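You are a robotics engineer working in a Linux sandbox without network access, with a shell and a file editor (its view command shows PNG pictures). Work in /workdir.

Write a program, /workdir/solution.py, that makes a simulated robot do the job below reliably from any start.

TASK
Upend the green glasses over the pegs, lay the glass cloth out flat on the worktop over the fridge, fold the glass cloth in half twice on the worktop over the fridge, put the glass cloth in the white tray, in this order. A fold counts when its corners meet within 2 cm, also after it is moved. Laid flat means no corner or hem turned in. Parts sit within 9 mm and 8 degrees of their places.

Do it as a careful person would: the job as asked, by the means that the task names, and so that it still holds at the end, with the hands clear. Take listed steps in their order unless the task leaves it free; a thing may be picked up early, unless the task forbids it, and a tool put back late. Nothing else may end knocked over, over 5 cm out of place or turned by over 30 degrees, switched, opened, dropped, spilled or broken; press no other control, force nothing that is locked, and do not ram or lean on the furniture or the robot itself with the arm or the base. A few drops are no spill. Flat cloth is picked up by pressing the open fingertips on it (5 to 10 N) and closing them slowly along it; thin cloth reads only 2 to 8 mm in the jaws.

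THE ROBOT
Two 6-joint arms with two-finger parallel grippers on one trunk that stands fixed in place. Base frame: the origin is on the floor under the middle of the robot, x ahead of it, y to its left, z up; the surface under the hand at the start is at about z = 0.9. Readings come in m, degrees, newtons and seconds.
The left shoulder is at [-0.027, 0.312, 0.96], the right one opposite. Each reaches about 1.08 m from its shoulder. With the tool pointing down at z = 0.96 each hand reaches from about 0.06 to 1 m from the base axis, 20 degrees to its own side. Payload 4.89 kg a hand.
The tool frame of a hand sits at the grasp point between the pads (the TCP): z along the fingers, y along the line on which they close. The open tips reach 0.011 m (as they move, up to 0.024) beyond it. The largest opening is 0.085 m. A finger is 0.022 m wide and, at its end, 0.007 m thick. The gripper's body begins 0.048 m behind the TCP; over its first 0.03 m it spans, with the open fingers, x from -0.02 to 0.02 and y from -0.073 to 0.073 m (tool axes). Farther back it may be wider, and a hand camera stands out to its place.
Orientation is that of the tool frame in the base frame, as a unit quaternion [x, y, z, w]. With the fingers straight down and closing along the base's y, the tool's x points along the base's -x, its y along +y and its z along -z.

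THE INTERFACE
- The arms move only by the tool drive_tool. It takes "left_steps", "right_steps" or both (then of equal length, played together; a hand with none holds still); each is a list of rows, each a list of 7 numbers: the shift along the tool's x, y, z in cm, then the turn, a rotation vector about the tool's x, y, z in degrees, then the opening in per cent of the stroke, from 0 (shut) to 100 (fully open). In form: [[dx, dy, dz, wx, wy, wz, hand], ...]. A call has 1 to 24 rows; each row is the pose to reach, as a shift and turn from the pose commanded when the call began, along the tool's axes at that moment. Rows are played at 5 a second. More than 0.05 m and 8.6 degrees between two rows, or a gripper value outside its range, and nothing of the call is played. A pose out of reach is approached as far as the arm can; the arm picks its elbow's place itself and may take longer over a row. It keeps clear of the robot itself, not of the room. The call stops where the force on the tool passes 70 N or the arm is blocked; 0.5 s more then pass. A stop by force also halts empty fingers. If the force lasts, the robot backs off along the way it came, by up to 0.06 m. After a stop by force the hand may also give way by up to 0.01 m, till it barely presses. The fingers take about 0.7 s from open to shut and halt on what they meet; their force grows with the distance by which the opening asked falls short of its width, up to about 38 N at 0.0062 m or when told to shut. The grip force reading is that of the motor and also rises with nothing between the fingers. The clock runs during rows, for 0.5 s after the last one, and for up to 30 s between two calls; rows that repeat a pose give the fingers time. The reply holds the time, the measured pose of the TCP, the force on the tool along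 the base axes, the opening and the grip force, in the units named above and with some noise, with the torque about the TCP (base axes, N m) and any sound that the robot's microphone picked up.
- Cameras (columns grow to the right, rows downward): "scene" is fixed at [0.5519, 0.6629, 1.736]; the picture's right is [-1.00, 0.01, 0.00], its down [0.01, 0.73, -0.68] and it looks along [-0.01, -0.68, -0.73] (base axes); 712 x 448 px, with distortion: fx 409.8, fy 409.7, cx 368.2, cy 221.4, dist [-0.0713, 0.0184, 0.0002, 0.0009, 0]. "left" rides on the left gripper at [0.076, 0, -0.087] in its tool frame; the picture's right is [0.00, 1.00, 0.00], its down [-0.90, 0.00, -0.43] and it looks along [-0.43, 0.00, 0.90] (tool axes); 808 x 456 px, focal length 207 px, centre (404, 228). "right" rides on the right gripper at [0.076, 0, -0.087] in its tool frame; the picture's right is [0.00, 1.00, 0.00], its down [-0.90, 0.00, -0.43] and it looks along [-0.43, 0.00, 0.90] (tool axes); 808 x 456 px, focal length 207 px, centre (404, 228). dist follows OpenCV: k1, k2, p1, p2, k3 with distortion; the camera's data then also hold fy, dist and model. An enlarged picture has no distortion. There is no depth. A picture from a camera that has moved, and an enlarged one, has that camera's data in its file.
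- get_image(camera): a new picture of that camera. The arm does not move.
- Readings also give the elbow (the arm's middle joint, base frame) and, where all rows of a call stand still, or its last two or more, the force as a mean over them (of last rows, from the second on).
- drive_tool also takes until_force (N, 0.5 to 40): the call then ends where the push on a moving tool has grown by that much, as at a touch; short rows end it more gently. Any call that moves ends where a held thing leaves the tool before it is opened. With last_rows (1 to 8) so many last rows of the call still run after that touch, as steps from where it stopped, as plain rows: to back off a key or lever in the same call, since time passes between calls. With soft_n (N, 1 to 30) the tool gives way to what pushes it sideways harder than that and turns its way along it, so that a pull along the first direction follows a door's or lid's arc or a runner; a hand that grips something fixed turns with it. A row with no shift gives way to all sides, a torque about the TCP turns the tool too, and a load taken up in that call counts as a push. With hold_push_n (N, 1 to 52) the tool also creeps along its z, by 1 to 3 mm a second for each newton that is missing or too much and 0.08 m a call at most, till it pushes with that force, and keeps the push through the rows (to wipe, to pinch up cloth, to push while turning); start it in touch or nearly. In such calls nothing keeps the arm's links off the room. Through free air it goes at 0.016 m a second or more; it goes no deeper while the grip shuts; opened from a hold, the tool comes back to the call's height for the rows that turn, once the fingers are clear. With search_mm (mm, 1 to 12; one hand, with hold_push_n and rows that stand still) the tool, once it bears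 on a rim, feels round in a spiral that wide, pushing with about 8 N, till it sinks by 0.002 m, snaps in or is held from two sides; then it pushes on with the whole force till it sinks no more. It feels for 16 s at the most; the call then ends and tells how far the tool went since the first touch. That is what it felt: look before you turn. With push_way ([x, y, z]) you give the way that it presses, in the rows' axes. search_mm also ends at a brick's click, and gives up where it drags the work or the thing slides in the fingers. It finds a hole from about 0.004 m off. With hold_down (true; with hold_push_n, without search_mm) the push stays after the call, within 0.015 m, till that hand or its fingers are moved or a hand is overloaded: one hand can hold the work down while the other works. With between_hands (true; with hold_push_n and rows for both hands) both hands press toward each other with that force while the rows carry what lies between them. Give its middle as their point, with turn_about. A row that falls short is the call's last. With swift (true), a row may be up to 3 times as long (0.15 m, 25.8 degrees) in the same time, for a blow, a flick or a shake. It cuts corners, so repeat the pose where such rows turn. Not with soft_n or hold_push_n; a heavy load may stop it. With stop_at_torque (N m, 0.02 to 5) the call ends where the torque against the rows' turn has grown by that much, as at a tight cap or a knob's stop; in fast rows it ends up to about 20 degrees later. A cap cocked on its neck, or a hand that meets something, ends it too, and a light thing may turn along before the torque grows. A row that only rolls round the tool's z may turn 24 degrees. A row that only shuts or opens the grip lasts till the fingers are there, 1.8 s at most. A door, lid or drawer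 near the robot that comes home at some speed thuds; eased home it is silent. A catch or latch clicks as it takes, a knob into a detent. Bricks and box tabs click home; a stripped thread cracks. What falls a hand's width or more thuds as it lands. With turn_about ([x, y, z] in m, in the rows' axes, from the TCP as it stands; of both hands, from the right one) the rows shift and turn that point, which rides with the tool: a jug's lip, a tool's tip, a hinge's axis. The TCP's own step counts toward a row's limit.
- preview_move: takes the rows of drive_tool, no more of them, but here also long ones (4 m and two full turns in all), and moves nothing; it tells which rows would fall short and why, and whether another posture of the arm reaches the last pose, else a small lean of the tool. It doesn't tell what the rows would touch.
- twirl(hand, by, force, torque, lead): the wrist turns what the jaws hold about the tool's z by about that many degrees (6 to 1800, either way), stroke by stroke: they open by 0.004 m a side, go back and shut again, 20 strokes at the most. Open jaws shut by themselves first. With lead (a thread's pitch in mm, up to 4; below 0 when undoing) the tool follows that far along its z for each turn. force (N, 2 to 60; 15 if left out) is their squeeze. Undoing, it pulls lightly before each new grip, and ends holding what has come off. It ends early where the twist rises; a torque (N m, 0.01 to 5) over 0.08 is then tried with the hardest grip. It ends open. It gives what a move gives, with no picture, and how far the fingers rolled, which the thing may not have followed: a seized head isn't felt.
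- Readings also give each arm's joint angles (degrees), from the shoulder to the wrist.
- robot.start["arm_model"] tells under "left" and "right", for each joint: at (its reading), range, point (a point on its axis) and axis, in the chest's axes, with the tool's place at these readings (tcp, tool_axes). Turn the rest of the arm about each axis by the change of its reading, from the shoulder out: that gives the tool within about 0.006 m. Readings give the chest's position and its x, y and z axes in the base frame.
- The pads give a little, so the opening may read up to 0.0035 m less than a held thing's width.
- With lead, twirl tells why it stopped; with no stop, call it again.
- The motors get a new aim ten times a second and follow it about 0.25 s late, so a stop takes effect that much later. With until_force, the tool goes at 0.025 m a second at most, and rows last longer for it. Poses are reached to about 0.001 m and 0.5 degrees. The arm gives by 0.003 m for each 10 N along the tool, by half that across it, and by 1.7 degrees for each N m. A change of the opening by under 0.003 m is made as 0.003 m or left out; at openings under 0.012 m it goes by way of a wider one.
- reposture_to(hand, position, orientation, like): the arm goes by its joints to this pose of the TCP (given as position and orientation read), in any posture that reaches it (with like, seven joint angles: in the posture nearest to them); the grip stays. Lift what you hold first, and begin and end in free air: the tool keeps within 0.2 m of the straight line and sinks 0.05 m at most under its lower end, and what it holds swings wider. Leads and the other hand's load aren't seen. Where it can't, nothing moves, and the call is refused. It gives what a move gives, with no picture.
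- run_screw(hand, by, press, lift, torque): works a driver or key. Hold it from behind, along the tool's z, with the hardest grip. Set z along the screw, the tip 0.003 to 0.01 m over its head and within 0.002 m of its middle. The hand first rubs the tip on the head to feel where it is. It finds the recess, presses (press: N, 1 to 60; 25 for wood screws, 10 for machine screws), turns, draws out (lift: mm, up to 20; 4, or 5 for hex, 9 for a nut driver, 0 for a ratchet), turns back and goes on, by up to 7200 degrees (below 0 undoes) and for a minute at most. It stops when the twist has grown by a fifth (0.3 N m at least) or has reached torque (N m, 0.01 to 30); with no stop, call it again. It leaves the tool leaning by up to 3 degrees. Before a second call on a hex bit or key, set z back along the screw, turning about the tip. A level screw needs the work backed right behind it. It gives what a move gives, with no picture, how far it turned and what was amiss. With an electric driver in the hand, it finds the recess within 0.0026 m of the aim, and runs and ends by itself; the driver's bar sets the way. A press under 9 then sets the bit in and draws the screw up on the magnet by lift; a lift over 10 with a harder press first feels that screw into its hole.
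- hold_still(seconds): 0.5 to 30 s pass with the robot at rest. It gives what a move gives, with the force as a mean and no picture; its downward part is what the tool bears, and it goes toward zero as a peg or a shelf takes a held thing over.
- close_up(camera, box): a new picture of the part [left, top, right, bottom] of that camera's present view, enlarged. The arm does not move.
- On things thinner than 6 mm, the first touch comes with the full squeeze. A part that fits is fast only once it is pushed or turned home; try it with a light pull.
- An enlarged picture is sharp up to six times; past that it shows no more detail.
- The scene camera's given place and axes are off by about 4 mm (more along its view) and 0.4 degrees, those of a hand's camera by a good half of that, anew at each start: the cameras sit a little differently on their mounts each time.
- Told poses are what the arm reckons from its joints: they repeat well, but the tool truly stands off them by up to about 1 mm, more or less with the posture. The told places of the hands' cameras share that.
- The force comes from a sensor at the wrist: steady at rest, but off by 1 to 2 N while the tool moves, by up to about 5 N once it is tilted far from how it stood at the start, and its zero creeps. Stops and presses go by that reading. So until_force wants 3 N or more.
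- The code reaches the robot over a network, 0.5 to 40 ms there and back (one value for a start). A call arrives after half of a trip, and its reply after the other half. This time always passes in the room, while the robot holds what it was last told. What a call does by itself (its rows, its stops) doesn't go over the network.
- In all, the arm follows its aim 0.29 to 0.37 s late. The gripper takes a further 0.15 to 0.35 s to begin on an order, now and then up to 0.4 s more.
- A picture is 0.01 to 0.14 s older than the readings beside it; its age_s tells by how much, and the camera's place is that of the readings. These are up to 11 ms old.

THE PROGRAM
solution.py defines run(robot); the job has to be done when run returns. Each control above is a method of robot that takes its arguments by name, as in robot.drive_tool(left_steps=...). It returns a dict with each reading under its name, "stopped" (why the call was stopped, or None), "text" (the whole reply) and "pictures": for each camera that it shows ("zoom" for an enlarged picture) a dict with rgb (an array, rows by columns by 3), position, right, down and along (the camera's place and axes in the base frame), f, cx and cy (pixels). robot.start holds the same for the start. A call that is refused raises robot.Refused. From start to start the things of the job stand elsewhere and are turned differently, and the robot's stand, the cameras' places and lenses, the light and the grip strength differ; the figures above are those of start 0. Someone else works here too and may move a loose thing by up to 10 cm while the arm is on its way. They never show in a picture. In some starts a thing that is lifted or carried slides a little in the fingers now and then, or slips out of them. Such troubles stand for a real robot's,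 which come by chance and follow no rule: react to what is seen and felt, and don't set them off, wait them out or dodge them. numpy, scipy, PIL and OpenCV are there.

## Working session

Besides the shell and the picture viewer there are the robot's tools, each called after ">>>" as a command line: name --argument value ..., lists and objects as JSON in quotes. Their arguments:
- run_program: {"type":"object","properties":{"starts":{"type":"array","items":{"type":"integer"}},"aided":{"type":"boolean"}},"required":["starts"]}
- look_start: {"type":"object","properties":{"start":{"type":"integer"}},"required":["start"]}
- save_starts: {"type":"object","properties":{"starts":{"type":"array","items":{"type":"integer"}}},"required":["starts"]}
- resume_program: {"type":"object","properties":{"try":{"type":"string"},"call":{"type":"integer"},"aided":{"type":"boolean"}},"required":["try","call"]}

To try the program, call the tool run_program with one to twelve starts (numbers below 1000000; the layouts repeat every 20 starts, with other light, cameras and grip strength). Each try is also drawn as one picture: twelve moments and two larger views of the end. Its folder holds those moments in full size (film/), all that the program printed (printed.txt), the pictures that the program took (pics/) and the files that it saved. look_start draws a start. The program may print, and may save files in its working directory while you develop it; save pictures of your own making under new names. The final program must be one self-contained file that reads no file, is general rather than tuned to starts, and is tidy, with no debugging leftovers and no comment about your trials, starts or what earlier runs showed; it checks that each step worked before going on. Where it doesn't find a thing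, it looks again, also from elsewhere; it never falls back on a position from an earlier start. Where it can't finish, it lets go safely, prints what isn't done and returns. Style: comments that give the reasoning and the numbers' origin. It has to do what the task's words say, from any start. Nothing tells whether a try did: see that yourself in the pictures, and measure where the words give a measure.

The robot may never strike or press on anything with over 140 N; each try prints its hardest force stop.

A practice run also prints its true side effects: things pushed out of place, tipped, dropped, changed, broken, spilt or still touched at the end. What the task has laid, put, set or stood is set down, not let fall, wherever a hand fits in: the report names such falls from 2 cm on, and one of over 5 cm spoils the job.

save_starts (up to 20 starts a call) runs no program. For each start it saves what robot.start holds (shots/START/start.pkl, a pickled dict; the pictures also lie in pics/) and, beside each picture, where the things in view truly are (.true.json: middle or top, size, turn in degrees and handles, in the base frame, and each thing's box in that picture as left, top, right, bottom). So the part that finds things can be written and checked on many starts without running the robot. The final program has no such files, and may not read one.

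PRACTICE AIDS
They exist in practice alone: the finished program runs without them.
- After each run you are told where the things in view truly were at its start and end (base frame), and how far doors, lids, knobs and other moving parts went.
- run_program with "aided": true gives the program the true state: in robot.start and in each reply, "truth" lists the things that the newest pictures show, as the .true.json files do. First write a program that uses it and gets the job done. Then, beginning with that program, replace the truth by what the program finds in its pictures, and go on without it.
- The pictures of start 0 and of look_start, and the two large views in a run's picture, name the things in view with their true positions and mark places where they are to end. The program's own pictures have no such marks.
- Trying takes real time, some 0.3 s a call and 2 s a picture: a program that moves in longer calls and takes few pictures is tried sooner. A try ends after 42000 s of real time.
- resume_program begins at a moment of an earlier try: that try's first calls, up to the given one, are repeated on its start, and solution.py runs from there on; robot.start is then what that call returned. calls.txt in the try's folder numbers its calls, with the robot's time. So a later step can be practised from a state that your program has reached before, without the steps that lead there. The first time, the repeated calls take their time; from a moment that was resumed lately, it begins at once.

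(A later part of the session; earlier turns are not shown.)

>>> run_program --starts '[160,161,162,163,164,165,166,167,168,169,170,171]'

```text
start 160: the program ran to its end; ended at 617 s after 313 calls; force stops 0; side effects: none; picture: runs/076_start160/film.png
truly, at the start (base frame, m): peg board middle [0.861, -0.254, 0.947], turned -72.0 degrees; green juice glass middle [0.638, -0.128, 0.97], turned -93.0 degrees; green juice glass middle [0.671, -0.285, 0.97], turned -112.0 degrees; green juice glass middle [0.689, -0.37, 0.97], turned -83.0 degrees; green juice glass middle [0.68, -0.442, 0.97], turned -90.0 degrees; green juice glass middle [0.675, -0.522, 0.97], turned -99.0 degrees; glass cloth middle [0.473, -0.271, 0.916], its own corners [[0.364, -0.347, 0.901], [0.594, -0.361, 0.903], [0.588, -0.199, 0.901], [0.357, -0.215, 0.901]], 28% lying open; worktop over the fridge top [0.57, 0.06, 0.9], turned -90.0 degrees; cloth tray top [0.454, -0.483, 0.904], turned -1.0 degrees; white tray middle [0.454, -0.483, 0.915], turned -1.0 degrees
truly, at the end (base frame, m): peg board middle [0.861, -0.254, 0.947], turned -72.0 degrees; green juice glass middle [0.904, -0.387, 0.986], turned -86.0 degrees; green juice glass middle [0.841, -0.187, 0.986], turned -133.0 degrees; green juice glass middle [0.883, -0.319, 0.986], turned -86.0 degrees; green juice glass middle [0.865, -0.255, 0.986], turned 134.0 degrees; green juice glass middle [0.822, -0.12, 0.986], turned 164.0 degrees; glass cloth middle [0.456, -0.485, 0.91], its own corners [[0.344, -0.54, 0.906], [0.346, -0.543, 0.907], [0.344, -0.544, 0.909], [0.349, -0.54, 0.905]], 26% lying open; worktop over the fridge top [0.57, 0.06, 0.9], turned -90.0 degrees; cloth tray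 top [0.455, -0.482, 0.904], turned -1.0 degrees; white tray middle [0.455, -0.482, 0.915], turned -1.0 degrees; small wine glass middle [0.62, 0.495, 0.976], turned -90.0 degrees
truly, parts that move: kitchen scale tare button slides from 0 (shut) to 2 (open) mm: -0 at the start, -0 to -0 on the way, -0 at the end; fridge wall switch turns from 0 (shut) to 14 (open) degrees: -0 at the start, -0 to -0 on the way, -0 at the end; kettle switch turns from 0 (shut) to 14 (open) degrees: 0 at the start, 0 to 0 on the way, 0 at the end
Done: the glasses are on the pegs and the folded cloth is in the tray.

start 161: the program ran to its end; ended at 739 s after 368 calls; force stops 0; side effects: none; picture: runs/076_start161/film.png
truly, at the start (base frame, m): peg board middle [0.844, -0.355, 0.947], turned -86.0 degrees; green juice glass middle [0.727, -0.176, 0.97], turned -108.0 degrees; green juice glass middle [0.656, -0.282, 0.97], turned -66.0 degrees; green juice glass middle [0.716, -0.363, 0.97], turned -56.0 degrees; green juice glass middle [0.658, -0.448, 0.97], turned -85.0 degrees; green juice glass middle [0.699, -0.54, 0.97], turned -74.0 degrees; glass cloth middle [0.473, -0.271, 0.916], its own corners [[0.364, -0.347, 0.901], [0.594, -0.361, 0.903], [0.588, -0.199, 0.901], [0.357, -0.215, 0.901]], 28% lying open; worktop over the fridge top [0.57, 0.06, 0.9], turned -90.0 degrees; cloth tray top [0.477, -0.482, 0.904], turned 2.0 degrees; white tray middle [0.477, -0.482, 0.915], turned 2.0 degrees
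truly, at the end (base frame, m): peg board middle [0.844, -0.355, 0.947], turned -86.0 degrees; green juice glass middle [0.856, -0.499, 0.986], turned -124.0 degrees; green juice glass middle [0.838, -0.288, 0.986], turned 177.0 degrees; green juice glass middle [0.849, -0.427, 0.986], turned 167.0 degrees; green juice glass middle [0.845, -0.357, 0.986], turned 155.0 degrees; green juice glass middle [0.833, -0.218, 0.986], turned 103.0 degrees; glass cloth middle [0.481, -0.485, 0.909], its own corners [[0.371, -0.553, 0.907], [0.387, -0.554, 0.905], [0.378, -0.555, 0.906], [0.373, -0.553, 0.906]], 26% lying open; worktop over the fridge top [0.57, 0.06, 0.9], turned -90.0 degrees; cloth tray top [0.477, -0.482, 0.904], turned 2.0 degrees; white tray middle [0.477, -0.482, 0.915], turned 2.0 degrees; small wine glass middle [0.62, 0.495, 0.976], turned -90.0 degrees
truly, parts that move: fridge wall switch turns from 0 (shut) to 14 (open) degrees: -0 at the start, -0 to -0 on the way, -0 at the end; kitchen scale tare button slides from 0 (shut) to 2 (open) mm: -0 at the start, -0 to -0 on the way, -0 at the end; kettle switch turns from 0 (shut) to 14 (open) degrees: 0 at the start, 0 to 0 on the way, 0 at the end
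Going on with the cloth, though a corner is doubled over in the jaws.
Done: the glasses are on the pegs and the folded cloth is in the tray.

start 162: the program ran to its end; ended at 629 s after 313 calls; force stops 0; side effects: none; picture: runs/076_start162/film.png
truly, at the start (base frame, m): peg board middle [0.879, -0.278, 0.947], turned -88.0 degrees; green juice glass middle [0.625, -0.199, 0.97], turned -111.0 degrees; green juice glass middle [0.644, -0.282, 0.97], turned -70.0 degrees; green juice glass middle [0.738, -0.367, 0.97], turned -104.0 degrees; green juice glass middle [0.681, -0.446, 0.97], turned -92.0 degrees; green juice glass middle [0.687, -0.52, 0.97], turned -72.0 degrees; glass cloth middle [0.473, -0.271, 0.916], its own corners [[0.364, -0.347, 0.901], [0.594, -0.361, 0.903], [0.588, -0.199, 0.901], [0.357, -0.215, 0.901]], 28% lying open; worktop over the fridge top [0.57, 0.06, 0.9], turned -90.0 degrees; cloth tray top [0.485, -0.486, 0.904], turned 4.0 degrees; white tray middle [0.485, -0.486, 0.915], turned 4.0 degrees
truly, at the end (base frame, m): peg board middle [0.879, -0.278, 0.947], turned -88.0 degrees; green juice glass middle [0.884, -0.275, 0.986], turned 171.0 degrees; green juice glass middle [0.878, -0.134, 0.986], turned -109.0 degrees; green juice glass middle [0.888, -0.415, 0.986], turned -96.0 degrees; green juice glass middle [0.886, -0.346, 0.986], turned 143.0 degrees; green juice glass middle [0.88, -0.206, 0.986], turned -97.0 degrees; glass cloth middle [0.494, -0.486, 0.908], its own corners [[0.385, -0.553, 0.907], [0.384, -0.548, 0.908], [0.386, -0.548, 0.91], [0.389, -0.546, 0.905]], 26% lying open; worktop over the fridge top [0.57, 0.06, 0.9], turned -90.0 degrees; cloth tray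 top [0.485, -0.486, 0.904], turned 4.0 degrees; white tray middle [0.485, -0.486, 0.915], turned 4.0 degrees
truly, parts that move: kitchen scale tare button slides from 0 (shut) to 2 (open) mm: -0 at the start, -0 to -0 on the way, -0 at the end; fridge wall switch turns from 0 (shut) to 14 (open) degrees: -0 at the start, -0 to -0 on the way, -0 at the end; kettle switch turns from 0 (shut) to 14 (open) degrees: 0 at the start, 0 to 0 on the way, 0 at the end
Done: the glasses are on the pegs and the folded cloth is in the tray.

start 163: the program ran to its end; ended at 625 s after 314 calls; force stops 0; side effects: none; picture: runs/076_start163/film.png
truly, at the start (base frame, m): peg board middle [0.872, -0.247, 0.947], turned -78.0 degrees; green juice glass middle [0.712, -0.091, 0.97], turned -89.0 degrees; green juice glass middle [0.641, -0.271, 0.97], turned -94.0 degrees; green juice glass middle [0.694, -0.336, 0.97], turned -87.0 degrees; green juice glass middle [0.719, -0.446, 0.97], turned -81.0 degrees; green juice glass middle [0.707, -0.532, 0.97], turned -79.0 degrees; glass cloth middle [0.473, -0.271, 0.916], its own corners [[0.364, -0.347, 0.901], [0.594, -0.36, 0.903], [0.588, -0.198, 0.901], [0.357, -0.215, 0.901]], 28% lying open; worktop over the fridge top [0.57, 0.06, 0.9], turned -90.0 degrees; cloth tray top [0.494, -0.49, 0.904], turned -1.0 degrees; white tray middle [0.494, -0.49, 0.915], turned -1.0 degrees
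truly, at the end (base frame, m): peg board middle [0.872, -0.247, 0.947], turned -78.0 degrees; green juice glass middle [0.897, -0.383, 0.986], turned -91.0 degrees; green juice glass middle [0.87, -0.247, 0.986], turned -166.0 degrees; green juice glass middle [0.858, -0.177, 0.986], turned -153.0 degrees; green juice glass middle [0.883, -0.314, 0.986], turned 123.0 degrees; green juice glass middle [0.844, -0.109, 0.986], turned 140.0 degrees; glass cloth middle [0.503, -0.492, 0.909], its own corners [[0.386, -0.543, 0.905], [0.389, -0.543, 0.907], [0.389, -0.546, 0.909], [0.392, -0.548, 0.905]], 25% lying open; worktop over the fridge top [0.57, 0.06, 0.9], turned -90.0 degrees; cloth tray top [0.494, -0.49, 0.904], turned -1.0 degrees; white tray middle [0.494, -0.49, 0.915], turned -1.0 degrees; small wine glass middle [0.62, 0.495, 0.976], turned -90.0 degrees
truly, parts that move: fridge wall switch turns from 0 (shut) to 14 (open) degrees: -0 at the start, -0 to -0 on the way, -0 at the end; kitchen scale tare button slides from 0 (shut) to 2 (open) mm: -0 at the start, -0 to -0 on the way, -0 at the end; kettle switch turns from 0 (shut) to 14 (open) degrees: 0 at the start, 0 to 0 on the way, 0 at the end
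Done: the glasses are on the pegs and the folded cloth is in the tray.

start 164: the program ran to its end; ended at 621 s after 314 calls; force stops 0; side effects: none; picture: runs/076_start164/film.png
truly, at the start (base frame, m): peg board middle [0.8, -0.303, 0.947], turned -80.0 degrees; green juice glass middle [0.633, -0.139, 0.97], turned -89.0 degrees; green juice glass middle [0.636, -0.252, 0.97], turned -70.0 degrees; green juice glass middle [0.643, -0.331, 0.97], turned -106.0 degrees; green juice glass middle [0.671, -0.433, 0.97], turned -98.0 degrees; green juice glass middle [0.706, -0.538, 0.97], turned -93.0 degrees; glass cloth middle [0.473, -0.271, 0.916], its own corners [[0.364, -0.347, 0.901], [0.594, -0.361, 0.903], [0.588, -0.199, 0.901], [0.357, -0.215, 0.901]], 28% lying open; worktop over the fridge top [0.57, 0.06, 0.9], turned -90.0 degrees; cloth tray top [0.488, -0.484, 0.904], turned 3.0 degrees; white tray middle [0.488, -0.484, 0.915], turned 3.0 degrees
truly, at the end (base frame, m): peg board middle [0.8, -0.303, 0.947], turned -80.0 degrees; green juice glass middle [0.783, -0.235, 0.986], turned -171.0 degrees; green juice glass middle [0.819, -0.441, 0.986], turned 155.0 degrees; green juice glass middle [0.807, -0.374, 0.986], turned -155.0 degrees; green juice glass middle [0.797, -0.304, 0.986], turned -112.0 degrees; green juice glass middle [0.772, -0.166, 0.986], turned -166.0 degrees; glass cloth middle [0.487, -0.483, 0.909], its own corners [[0.377, -0.546, 0.906], [0.381, -0.541, 0.913], [0.379, -0.541, 0.916], [0.379, -0.545, 0.905]], 25% lying open; worktop over the fridge top [0.57, 0.06, 0.9], turned -90.0 degrees; cloth tray top [0.488, -0.484, 0.904], turned 3.0 degrees; white tray middle [0.488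, -0.484, 0.915], turned 3.0 degrees; small wine glass middle [0.62, 0.495, 0.976], turned -90.0 degrees
truly, parts that move: kitchen scale tare button slides from 0 (shut) to 2 (open) mm: -0 at the start, -0 to -0 on the way, -0 at the end; fridge wall switch turns from 0 (shut) to 14 (open) degrees: -0 at the start, -0 to -0 on the way, -0 at the end; kettle switch turns from 0 (shut) to 14 (open) degrees: 0 at the start, 0 to 0 on the way, 0 at the end
Done: the glasses are on the pegs and the folded cloth is in the tray.

start 165: the program ran to its end; ended at 717 s after 371 calls; force stops 0; side effects: none; picture: runs/076_start165/film.png
truly, at the start (base frame, m): peg board middle [0.778, -0.285, 0.947], turned -85.0 degrees; green juice glass middle [0.666, -0.118, 0.97], turned -74.0 degrees; green juice glass middle [0.677, -0.292, 0.97], turned -89.0 degrees; green juice glass middle [0.66, -0.364, 0.97], turned -89.0 degrees; green juice glass middle [0.667, -0.443, 0.97], turned -97.0 degrees; green juice glass middle [0.699, -0.557, 0.97], turned -88.0 degrees; glass cloth middle [0.473, -0.271, 0.916], its own corners [[0.364, -0.347, 0.901], [0.594, -0.36, 0.903], [0.588, -0.198, 0.901], [0.357, -0.215, 0.901]], 28% lying open; worktop over the fridge top [0.57, 0.06, 0.9], turned -90.0 degrees; cloth tray top [0.481, -0.485, 0.904], turned 0.0 degrees; white tray middle [0.481, -0.485, 0.915], turned 0.0 degrees
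truly, at the end (base frame, m): peg board middle [0.778, -0.285, 0.947], turned -85.0 degrees; green juice glass middle [0.784, -0.357, 0.986], turned 175.0 degrees; green juice glass middle [0.766, -0.145, 0.986], turned -94.0 degrees; green juice glass middle [0.789, -0.426, 0.986], turned -47.0 degrees; green juice glass middle [0.778, -0.284, 0.986], turned -129.0 degrees; green juice glass middle [0.772, -0.213, 0.986], turned 85.0 degrees; glass cloth middle [0.487, -0.48, 0.909], its own corners [[0.377, -0.547, 0.905], [0.381, -0.541, 0.907], [0.378, -0.539, 0.911], [0.385, -0.548, 0.905]], 25% lying open; worktop over the fridge top [0.57, 0.06, 0.9], turned -90.0 degrees; cloth tray top [0.481, -0.485, 0.904], turned 0.0 degrees; white tray middle [0.481, -0.485, 0.915], turned 0.0 degrees
truly, parts that move: kitchen scale tare button slides from 0 (shut) to 2 (open) mm: -0 at the start, -0 to -0 on the way, -0 at the end; fridge wall switch turns from 0 (shut) to 14 (open) degrees: -0 at the start, -0 to -0 on the way, -0 at the end; kettle switch turns from 0 (shut) to 14 (open) degrees: 0 at the start, 0 to 0 on the way, 0 at the end
Going on with the glasses, though the right hand holds no glass.
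Going on with the glasses, though the right hand holds no glass.
Going on with the glasses, though the right hand holds no glass.
Done: the glasses are on the pegs and the folded cloth is in the tray.

start 166: the program ran to its end; ended at 747 s after 375 calls; force stops 0; side effects: none; picture: runs/076_start166/film.png
truly, at the start (base frame, m): peg board middle [0.842, -0.25, 0.947], turned -95.0 degrees; green juice glass middle [0.573, -0.119, 0.97], turned -103.0 degrees; green juice glass middle [0.634, -0.285, 0.97], turned -99.0 degrees; green juice glass middle [0.738, -0.34, 0.97], turned -130.0 degrees; green juice glass middle [0.707, -0.425, 0.97], turned -96.0 degrees; green juice glass middle [0.741, -0.53, 0.97], turned -116.0 degrees; glass cloth middle [0.473, -0.271, 0.916], its own corners [[0.364, -0.347, 0.901], [0.594, -0.361, 0.903], [0.588, -0.199, 0.901], [0.357, -0.215, 0.901]], 28% lying open; worktop over the fridge top [0.57, 0.06, 0.9], turned -90.0 degrees; cloth tray top [0.48, -0.478, 0.904], turned 2.0 degrees; white tray middle [0.48, -0.478, 0.915], turned 2.0 degrees
truly, at the end (base frame, m): peg board middle [0.846, -0.251, 0.947], turned -95.0 degrees; green juice glass middle [0.847, -0.256, 0.986], turned 108.0 degrees; green juice glass middle [0.843, -0.325, 0.986], turned -11.0 degrees; green juice glass middle [0.862, -0.116, 0.986], turned -14.0 degrees; green juice glass middle [0.856, -0.183, 0.986], turned -33.0 degrees; green juice glass middle [0.837, -0.395, 0.986], turned -135.0 degrees; glass cloth middle [0.49, -0.481, 0.909], its own corners [[0.38, -0.544, 0.905], [0.381, -0.542, 0.907], [0.378, -0.543, 0.908], [0.391, -0.544, 0.905]], 26% lying open; worktop over the fridge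 top [0.57, 0.06, 0.9], turned -90.0 degrees; cloth tray top [0.48, -0.478, 0.904], turned 2.0 degrees; white tray middle [0.48, -0.478, 0.915], turned 2.0 degrees; small wine glass middle [0.62, 0.495, 0.976], turned -90.0 degrees
truly, parts that move: kitchen scale tare button slides from 0 (shut) to 2 (open) mm: -0 at the start, -0 to -0 on the way, -0 at the end; fridge wall switch turns from 0 (shut) to 14 (open) degrees: -0 at the start, -0 to -0 on the way, -0 at the end; kettle switch turns from 0 (shut) to 14 (open) degrees: 0 at the start, 0 to 0 on the way, 0 at the end
Going on with the glasses, though the right hand holds no glass.
Going on with the glasses, though the right hand holds no glass.
Done: the glasses are on the pegs and the folded cloth is in the tray.

start 167: the program ran to its end; ended at 634 s after 313 calls; force stops 0; side effects: none; picture: runs/076_start167/film.png
truly, at the start (base frame, m): peg board middle [0.789, -0.341, 0.947], turned -89.0 degrees; green juice glass middle [0.657, -0.084, 0.97], turned -127.0 degrees; green juice glass middle [0.692, -0.269, 0.97], turned -107.0 degrees; green juice glass middle [0.696, -0.351, 0.97], turned -88.0 degrees; green juice glass middle [0.704, -0.444, 0.97], turned -85.0 degrees; green juice glass middle [0.676, -0.528, 0.97], turned -77.0 degrees; glass cloth middle [0.473, -0.271, 0.916], its own corners [[0.364, -0.347, 0.901], [0.594, -0.361, 0.903], [0.588, -0.199, 0.901], [0.357, -0.215, 0.901]], 28% lying open; worktop over the fridge top [0.57, 0.06, 0.9], turned -90.0 degrees; cloth tray top [0.496, -0.486, 0.904], turned 0.0 degrees; white tray middle [0.496, -0.486, 0.915], turned 0.0 degrees
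truly, at the end (base frame, m): peg board middle [0.789, -0.341, 0.947], turned -89.0 degrees; green juice glass middle [0.792, -0.482, 0.986], turned -108.0 degrees; green juice glass middle [0.791, -0.343, 0.986], turned -155.0 degrees; green juice glass middle [0.786, -0.271, 0.986], turned -151.0 degrees; green juice glass middle [0.792, -0.416, 0.986], turned 125.0 degrees; green juice glass middle [0.785, -0.203, 0.986], turned 107.0 degrees; glass cloth middle [0.507, -0.484, 0.909], its own corners [[0.395, -0.544, 0.906], [0.4, -0.544, 0.908], [0.396, -0.545, 0.909], [0.398, -0.547, 0.905]], 25% lying open; worktop over the fridge top [0.57, 0.06, 0.9], turned -90.0 degrees; cloth tray top [0.496, -0.486, 0.904], turned 0.0 degrees; white tray middle [0.496, -0.486, 0.915], turned 0.0 degrees; small wine glass middle [0.62, 0.495, 0.976], turned -90.0 degrees
truly, parts that move: fridge wall switch turns from 0 (shut) to 14 (open) degrees: -0 at the start, -0 to -0 on the way, -0 at the end; kitchen scale tare button slides from 0 (shut) to 2 (open) mm: -0 at the start, -0 to -0 on the way, -0 at the end; kettle switch turns from 0 (shut) to 14 (open) degrees: 0 at the start, 0 to 0 on the way, 0 at the end
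Done: the glasses are on the pegs and the folded cloth is in the tray.

start 168: the program ran to its end; ended at 642 s after 311 calls; force stops 0; side effects: none; picture: runs/076_start168/film.png
truly, at the start (base frame, m): peg board middle [0.878, -0.253, 0.947], turned -71.0 degrees; green juice glass middle [0.691, -0.169, 0.97], turned -112.0 degrees; green juice glass middle [0.734, -0.26, 0.97], turned -104.0 degrees; green juice glass middle [0.724, -0.355, 0.97], turned -76.0 degrees; green juice glass middle [0.701, -0.437, 0.97], turned -95.0 degrees; green juice glass middle [0.667, -0.529, 0.97], turned -84.0 degrees; glass cloth middle [0.473, -0.271, 0.916], its own corners [[0.364, -0.347, 0.901], [0.594, -0.36, 0.903], [0.588, -0.198, 0.901], [0.357, -0.215, 0.901]], 28% lying open; worktop over the fridge top [0.57, 0.06, 0.9], turned -90.0 degrees; cloth tray top [0.484, -0.485, 0.904], turned 3.0 degrees; white tray middle [0.484, -0.485, 0.915], turned 3.0 degrees
truly, at the end (base frame, m): peg board middle [0.878, -0.253, 0.947], turned -71.0 degrees; green juice glass middle [0.923, -0.391, 0.986], turned -76.0 degrees; green juice glass middle [0.837, -0.125, 0.986], turned -135.0 degrees; green juice glass middle [0.902, -0.324, 0.986], turned -125.0 degrees; green juice glass middle [0.881, -0.257, 0.986], turned 165.0 degrees; green juice glass middle [0.859, -0.19, 0.986], turned 135.0 degrees; glass cloth middle [0.489, -0.489, 0.909], its own corners [[0.379, -0.547, 0.906], [0.38, -0.548, 0.908], [0.377, -0.55, 0.909], [0.384, -0.544, 0.905]], 26% lying open; worktop over the fridge top [0.57, 0.06, 0.9], turned -90.0 degrees; cloth tray top [0.484, -0.485, 0.904], turned 3.0 degrees; white tray middle [0.484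, -0.485, 0.915], turned 3.0 degrees
truly, parts that move: fridge wall switch turns from 0 (shut) to 14 (open) degrees: -0 at the start, -0 to -0 on the way, -0 at the end; kitchen scale tare button slides from 0 (shut) to 2 (open) mm: -0 at the start, -0 to -0 on the way, -0 at the end; kettle switch turns from 0 (shut) to 14 (open) degrees: 0 at the start, 0 to 0 on the way, 0 at the end
Done: the glasses are on the pegs and the folded cloth is in the tray.

start 169: the program ran to its end; ended at 635 s after 313 calls; force stops 0; side effects: none; picture: runs/076_start169/film.png
truly, at the start (base frame, m): peg board middle [0.872, -0.307, 0.947], turned -106.0 degrees; green juice glass middle [0.566, -0.104, 0.97], turned -55.0 degrees; green juice glass middle [0.739, -0.254, 0.97], turned -87.0 degrees; green juice glass middle [0.713, -0.361, 0.97], turned -125.0 degrees; green juice glass middle [0.716, -0.438, 0.97], turned -89.0 degrees; green juice glass middle [0.696, -0.531, 0.97], turned -107.0 degrees; glass cloth middle [0.473, -0.271, 0.916], its own corners [[0.364, -0.347, 0.901], [0.594, -0.361, 0.903], [0.588, -0.199, 0.901], [0.357, -0.215, 0.901]], 28% lying open; worktop over the fridge top [0.57, 0.06, 0.9], turned -90.0 degrees; cloth tray top [0.48, -0.494, 0.904], turned 0.0 degrees; white tray middle [0.48, -0.494, 0.915], turned 0.0 degrees
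truly, at the end (base frame, m): peg board middle [0.872, -0.307, 0.947], turned -106.0 degrees; green juice glass middle [0.851, -0.373, 0.986], turned 147.0 degrees; green juice glass middle [0.912, -0.171, 0.986], turned -84.0 degrees; green juice glass middle [0.89, -0.238, 0.986], turned 11.0 degrees; green juice glass middle [0.833, -0.441, 0.986], turned 150.0 degrees; green juice glass middle [0.872, -0.306, 0.986], turned -76.0 degrees; glass cloth middle [0.472, -0.499, 0.911], its own corners [[0.362, -0.536, 0.919], [0.365, -0.543, 0.921], [0.364, -0.544, 0.923], [0.353, -0.548, 0.905]], 25% lying open; worktop over the fridge top [0.57, 0.06, 0.9], turned -90.0 degrees; cloth tray top [0.48, -0.494, 0.904], turned 0.0 degrees; white tray middle [0.48, -0.494, 0.915], turned 0.0 degrees; small wine glass middle [0.62, 0.495, 0.976], turned -90.0 degrees
truly, parts that move: fridge wall switch turns from 0 (shut) to 14 (open) degrees: -0 at the start, -0 to -0 on the way, -0 at the end; kitchen scale tare button slides from 0 (shut) to 2 (open) mm: -0 at the start, -0 to -0 on the way, -0 at the end; kettle switch turns from 0 (shut) to 14 (open) degrees: 0 at the start, 0 to 0 on the way, 0 at the end
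Done: the glasses are on the pegs and the folded cloth is in the tray.

start 170: the program ran to its end; ended at 668 s after 323 calls; force stops 0; side effects: none; picture: runs/076_start170/film.png
truly, at the start (base frame, m): peg board middle [0.865, -0.294, 0.947], turned -70.0 degrees; green juice glass middle [0.641, -0.114, 0.97], turned -64.0 degrees; green juice glass middle [0.642, -0.263, 0.97], turned -109.0 degrees; green juice glass middle [0.711, -0.337, 0.97], turned -89.0 degrees; green juice glass middle [0.715, -0.406, 0.97], turned -101.0 degrees; green juice glass middle [0.67, -0.508, 0.97], turned -129.0 degrees; glass cloth middle [0.473, -0.271, 0.916], its own corners [[0.364, -0.347, 0.901], [0.594, -0.361, 0.903], [0.588, -0.199, 0.901], [0.357, -0.215, 0.901]], 28% lying open; worktop over the fridge top [0.57, 0.06, 0.9], turned -90.0 degrees; cloth tray top [0.471, -0.481, 0.904], turned 0.0 degrees; white tray middle [0.471, -0.481, 0.915], turned 0.0 degrees
truly, at the end (base frame, m): peg board middle [0.865, -0.294, 0.947], turned -70.0 degrees; green juice glass middle [0.865, -0.293, 0.986], turned -177.0 degrees; green juice glass middle [0.816, -0.16, 0.986], turned -131.0 degrees; green juice glass middle [0.839, -0.226, 0.986], turned -150.0 degrees; green juice glass middle [0.913, -0.426, 0.986], turned -19.0 degrees; green juice glass middle [0.888, -0.356, 0.986], turned -163.0 degrees; glass cloth middle [0.471, -0.477, 0.909], its own corners [[0.357, -0.531, 0.906], [0.358, -0.528, 0.909], [0.358, -0.529, 0.911], [0.362, -0.525, 0.905]], 26% lying open; worktop over the fridge top [0.57, 0.06, 0.9], turned -90.0 degrees; cloth tray top [0.471, -0.481, 0.904], turned 0.0 degrees; white tray middle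 [0.471, -0.481, 0.915], turned 0.0 degrees; small wine glass middle [0.62, 0.495, 0.976], turned -90.0 degrees
truly, parts that move: kitchen scale tare button slides from 0 (shut) to 2 (open) mm: -0 at the start, -0 to -0 on the way, -0 at the end; fridge wall switch turns from 0 (shut) to 14 (open) degrees: -0 at the start, -0 to -0 on the way, -0 at the end; kettle switch turns from 0 (shut) to 14 (open) degrees: 0 at the start, 0 to 0 on the way, 0 at the end
Done: the glasses are on the pegs and the folded cloth is in the tray.

start 171: the program ran to its end; ended at 878 s after 429 calls; force stops 0; side effects: none; picture: runs/076_start171/film.png
truly, at the start (base frame, m): peg board middle [0.834, -0.344, 0.947], turned -92.0 degrees; green juice glass middle [0.662, -0.16, 0.97], turned -101.0 degrees; green juice glass middle [0.689, -0.271, 0.97], turned -104.0 degrees; green juice glass middle [0.657, -0.339, 0.97], turned -89.0 degrees; green juice glass middle [0.727, -0.347, 0.97], turned -86.0 degrees; green juice glass middle [0.73, -0.499, 0.97], turned -121.0 degrees; glass cloth middle [0.473, -0.271, 0.916], its own corners [[0.364, -0.347, 0.901], [0.594, -0.361, 0.903], [0.588, -0.199, 0.901], [0.357, -0.215, 0.901]], 28% lying open; worktop over the fridge top [0.57, 0.06, 0.9], turned -90.0 degrees; cloth tray top [0.491, -0.494, 0.904], turned -2.0 degrees; white tray middle [0.491, -0.494, 0.915], turned -2.0 degrees
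truly, at the end (base frame, m): peg board middle [0.834, -0.344, 0.947], turned -92.0 degrees; green juice glass middle [0.832, -0.343, 0.986], turned 2.0 degrees; green juice glass middle [0.838, -0.203, 0.986], turned 3.0 degrees; green juice glass middle [0.834, -0.273, 0.986], turned -11.0 degrees; green juice glass middle [0.828, -0.41, 0.986], turned -174.0 degrees; green juice glass middle [0.824, -0.484, 0.986], turned -168.0 degrees; glass cloth middle [0.493, -0.495, 0.909], its own corners [[0.376, -0.545, 0.906], [0.382, -0.548, 0.908], [0.381, -0.549, 0.91], [0.381, -0.546, 0.905]], 25% lying open; worktop over the fridge top [0.57, 0.06, 0.9], turned -90.0 degrees; cloth tray top [0.491, -0.494, 0.904], turned -2.0 degrees; white tray middle [0.491, -0.494, 0.915], turned -2.0 degrees
truly, parts that move: kitchen scale tare button slides from 0 (shut) to 2 (open) mm: -0 at the start, -0 to -0 on the way, -0 at the end; fridge wall switch turns from 0 (shut) to 14 (open) degrees: -0 at the start, -0 to -0 on the way, -0 at the end; kettle switch turns from 0 (shut) to 14 (open) degrees: 0 at the start, 0 to 0 on the way, 0 at the end
Going on with the cloth, though a corner is doubled over in the jaws.
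Going on with the cloth, though a corner is doubled over in the jaws.
Done: the glasses are on the pegs and the folded cloth is in the tray.
```

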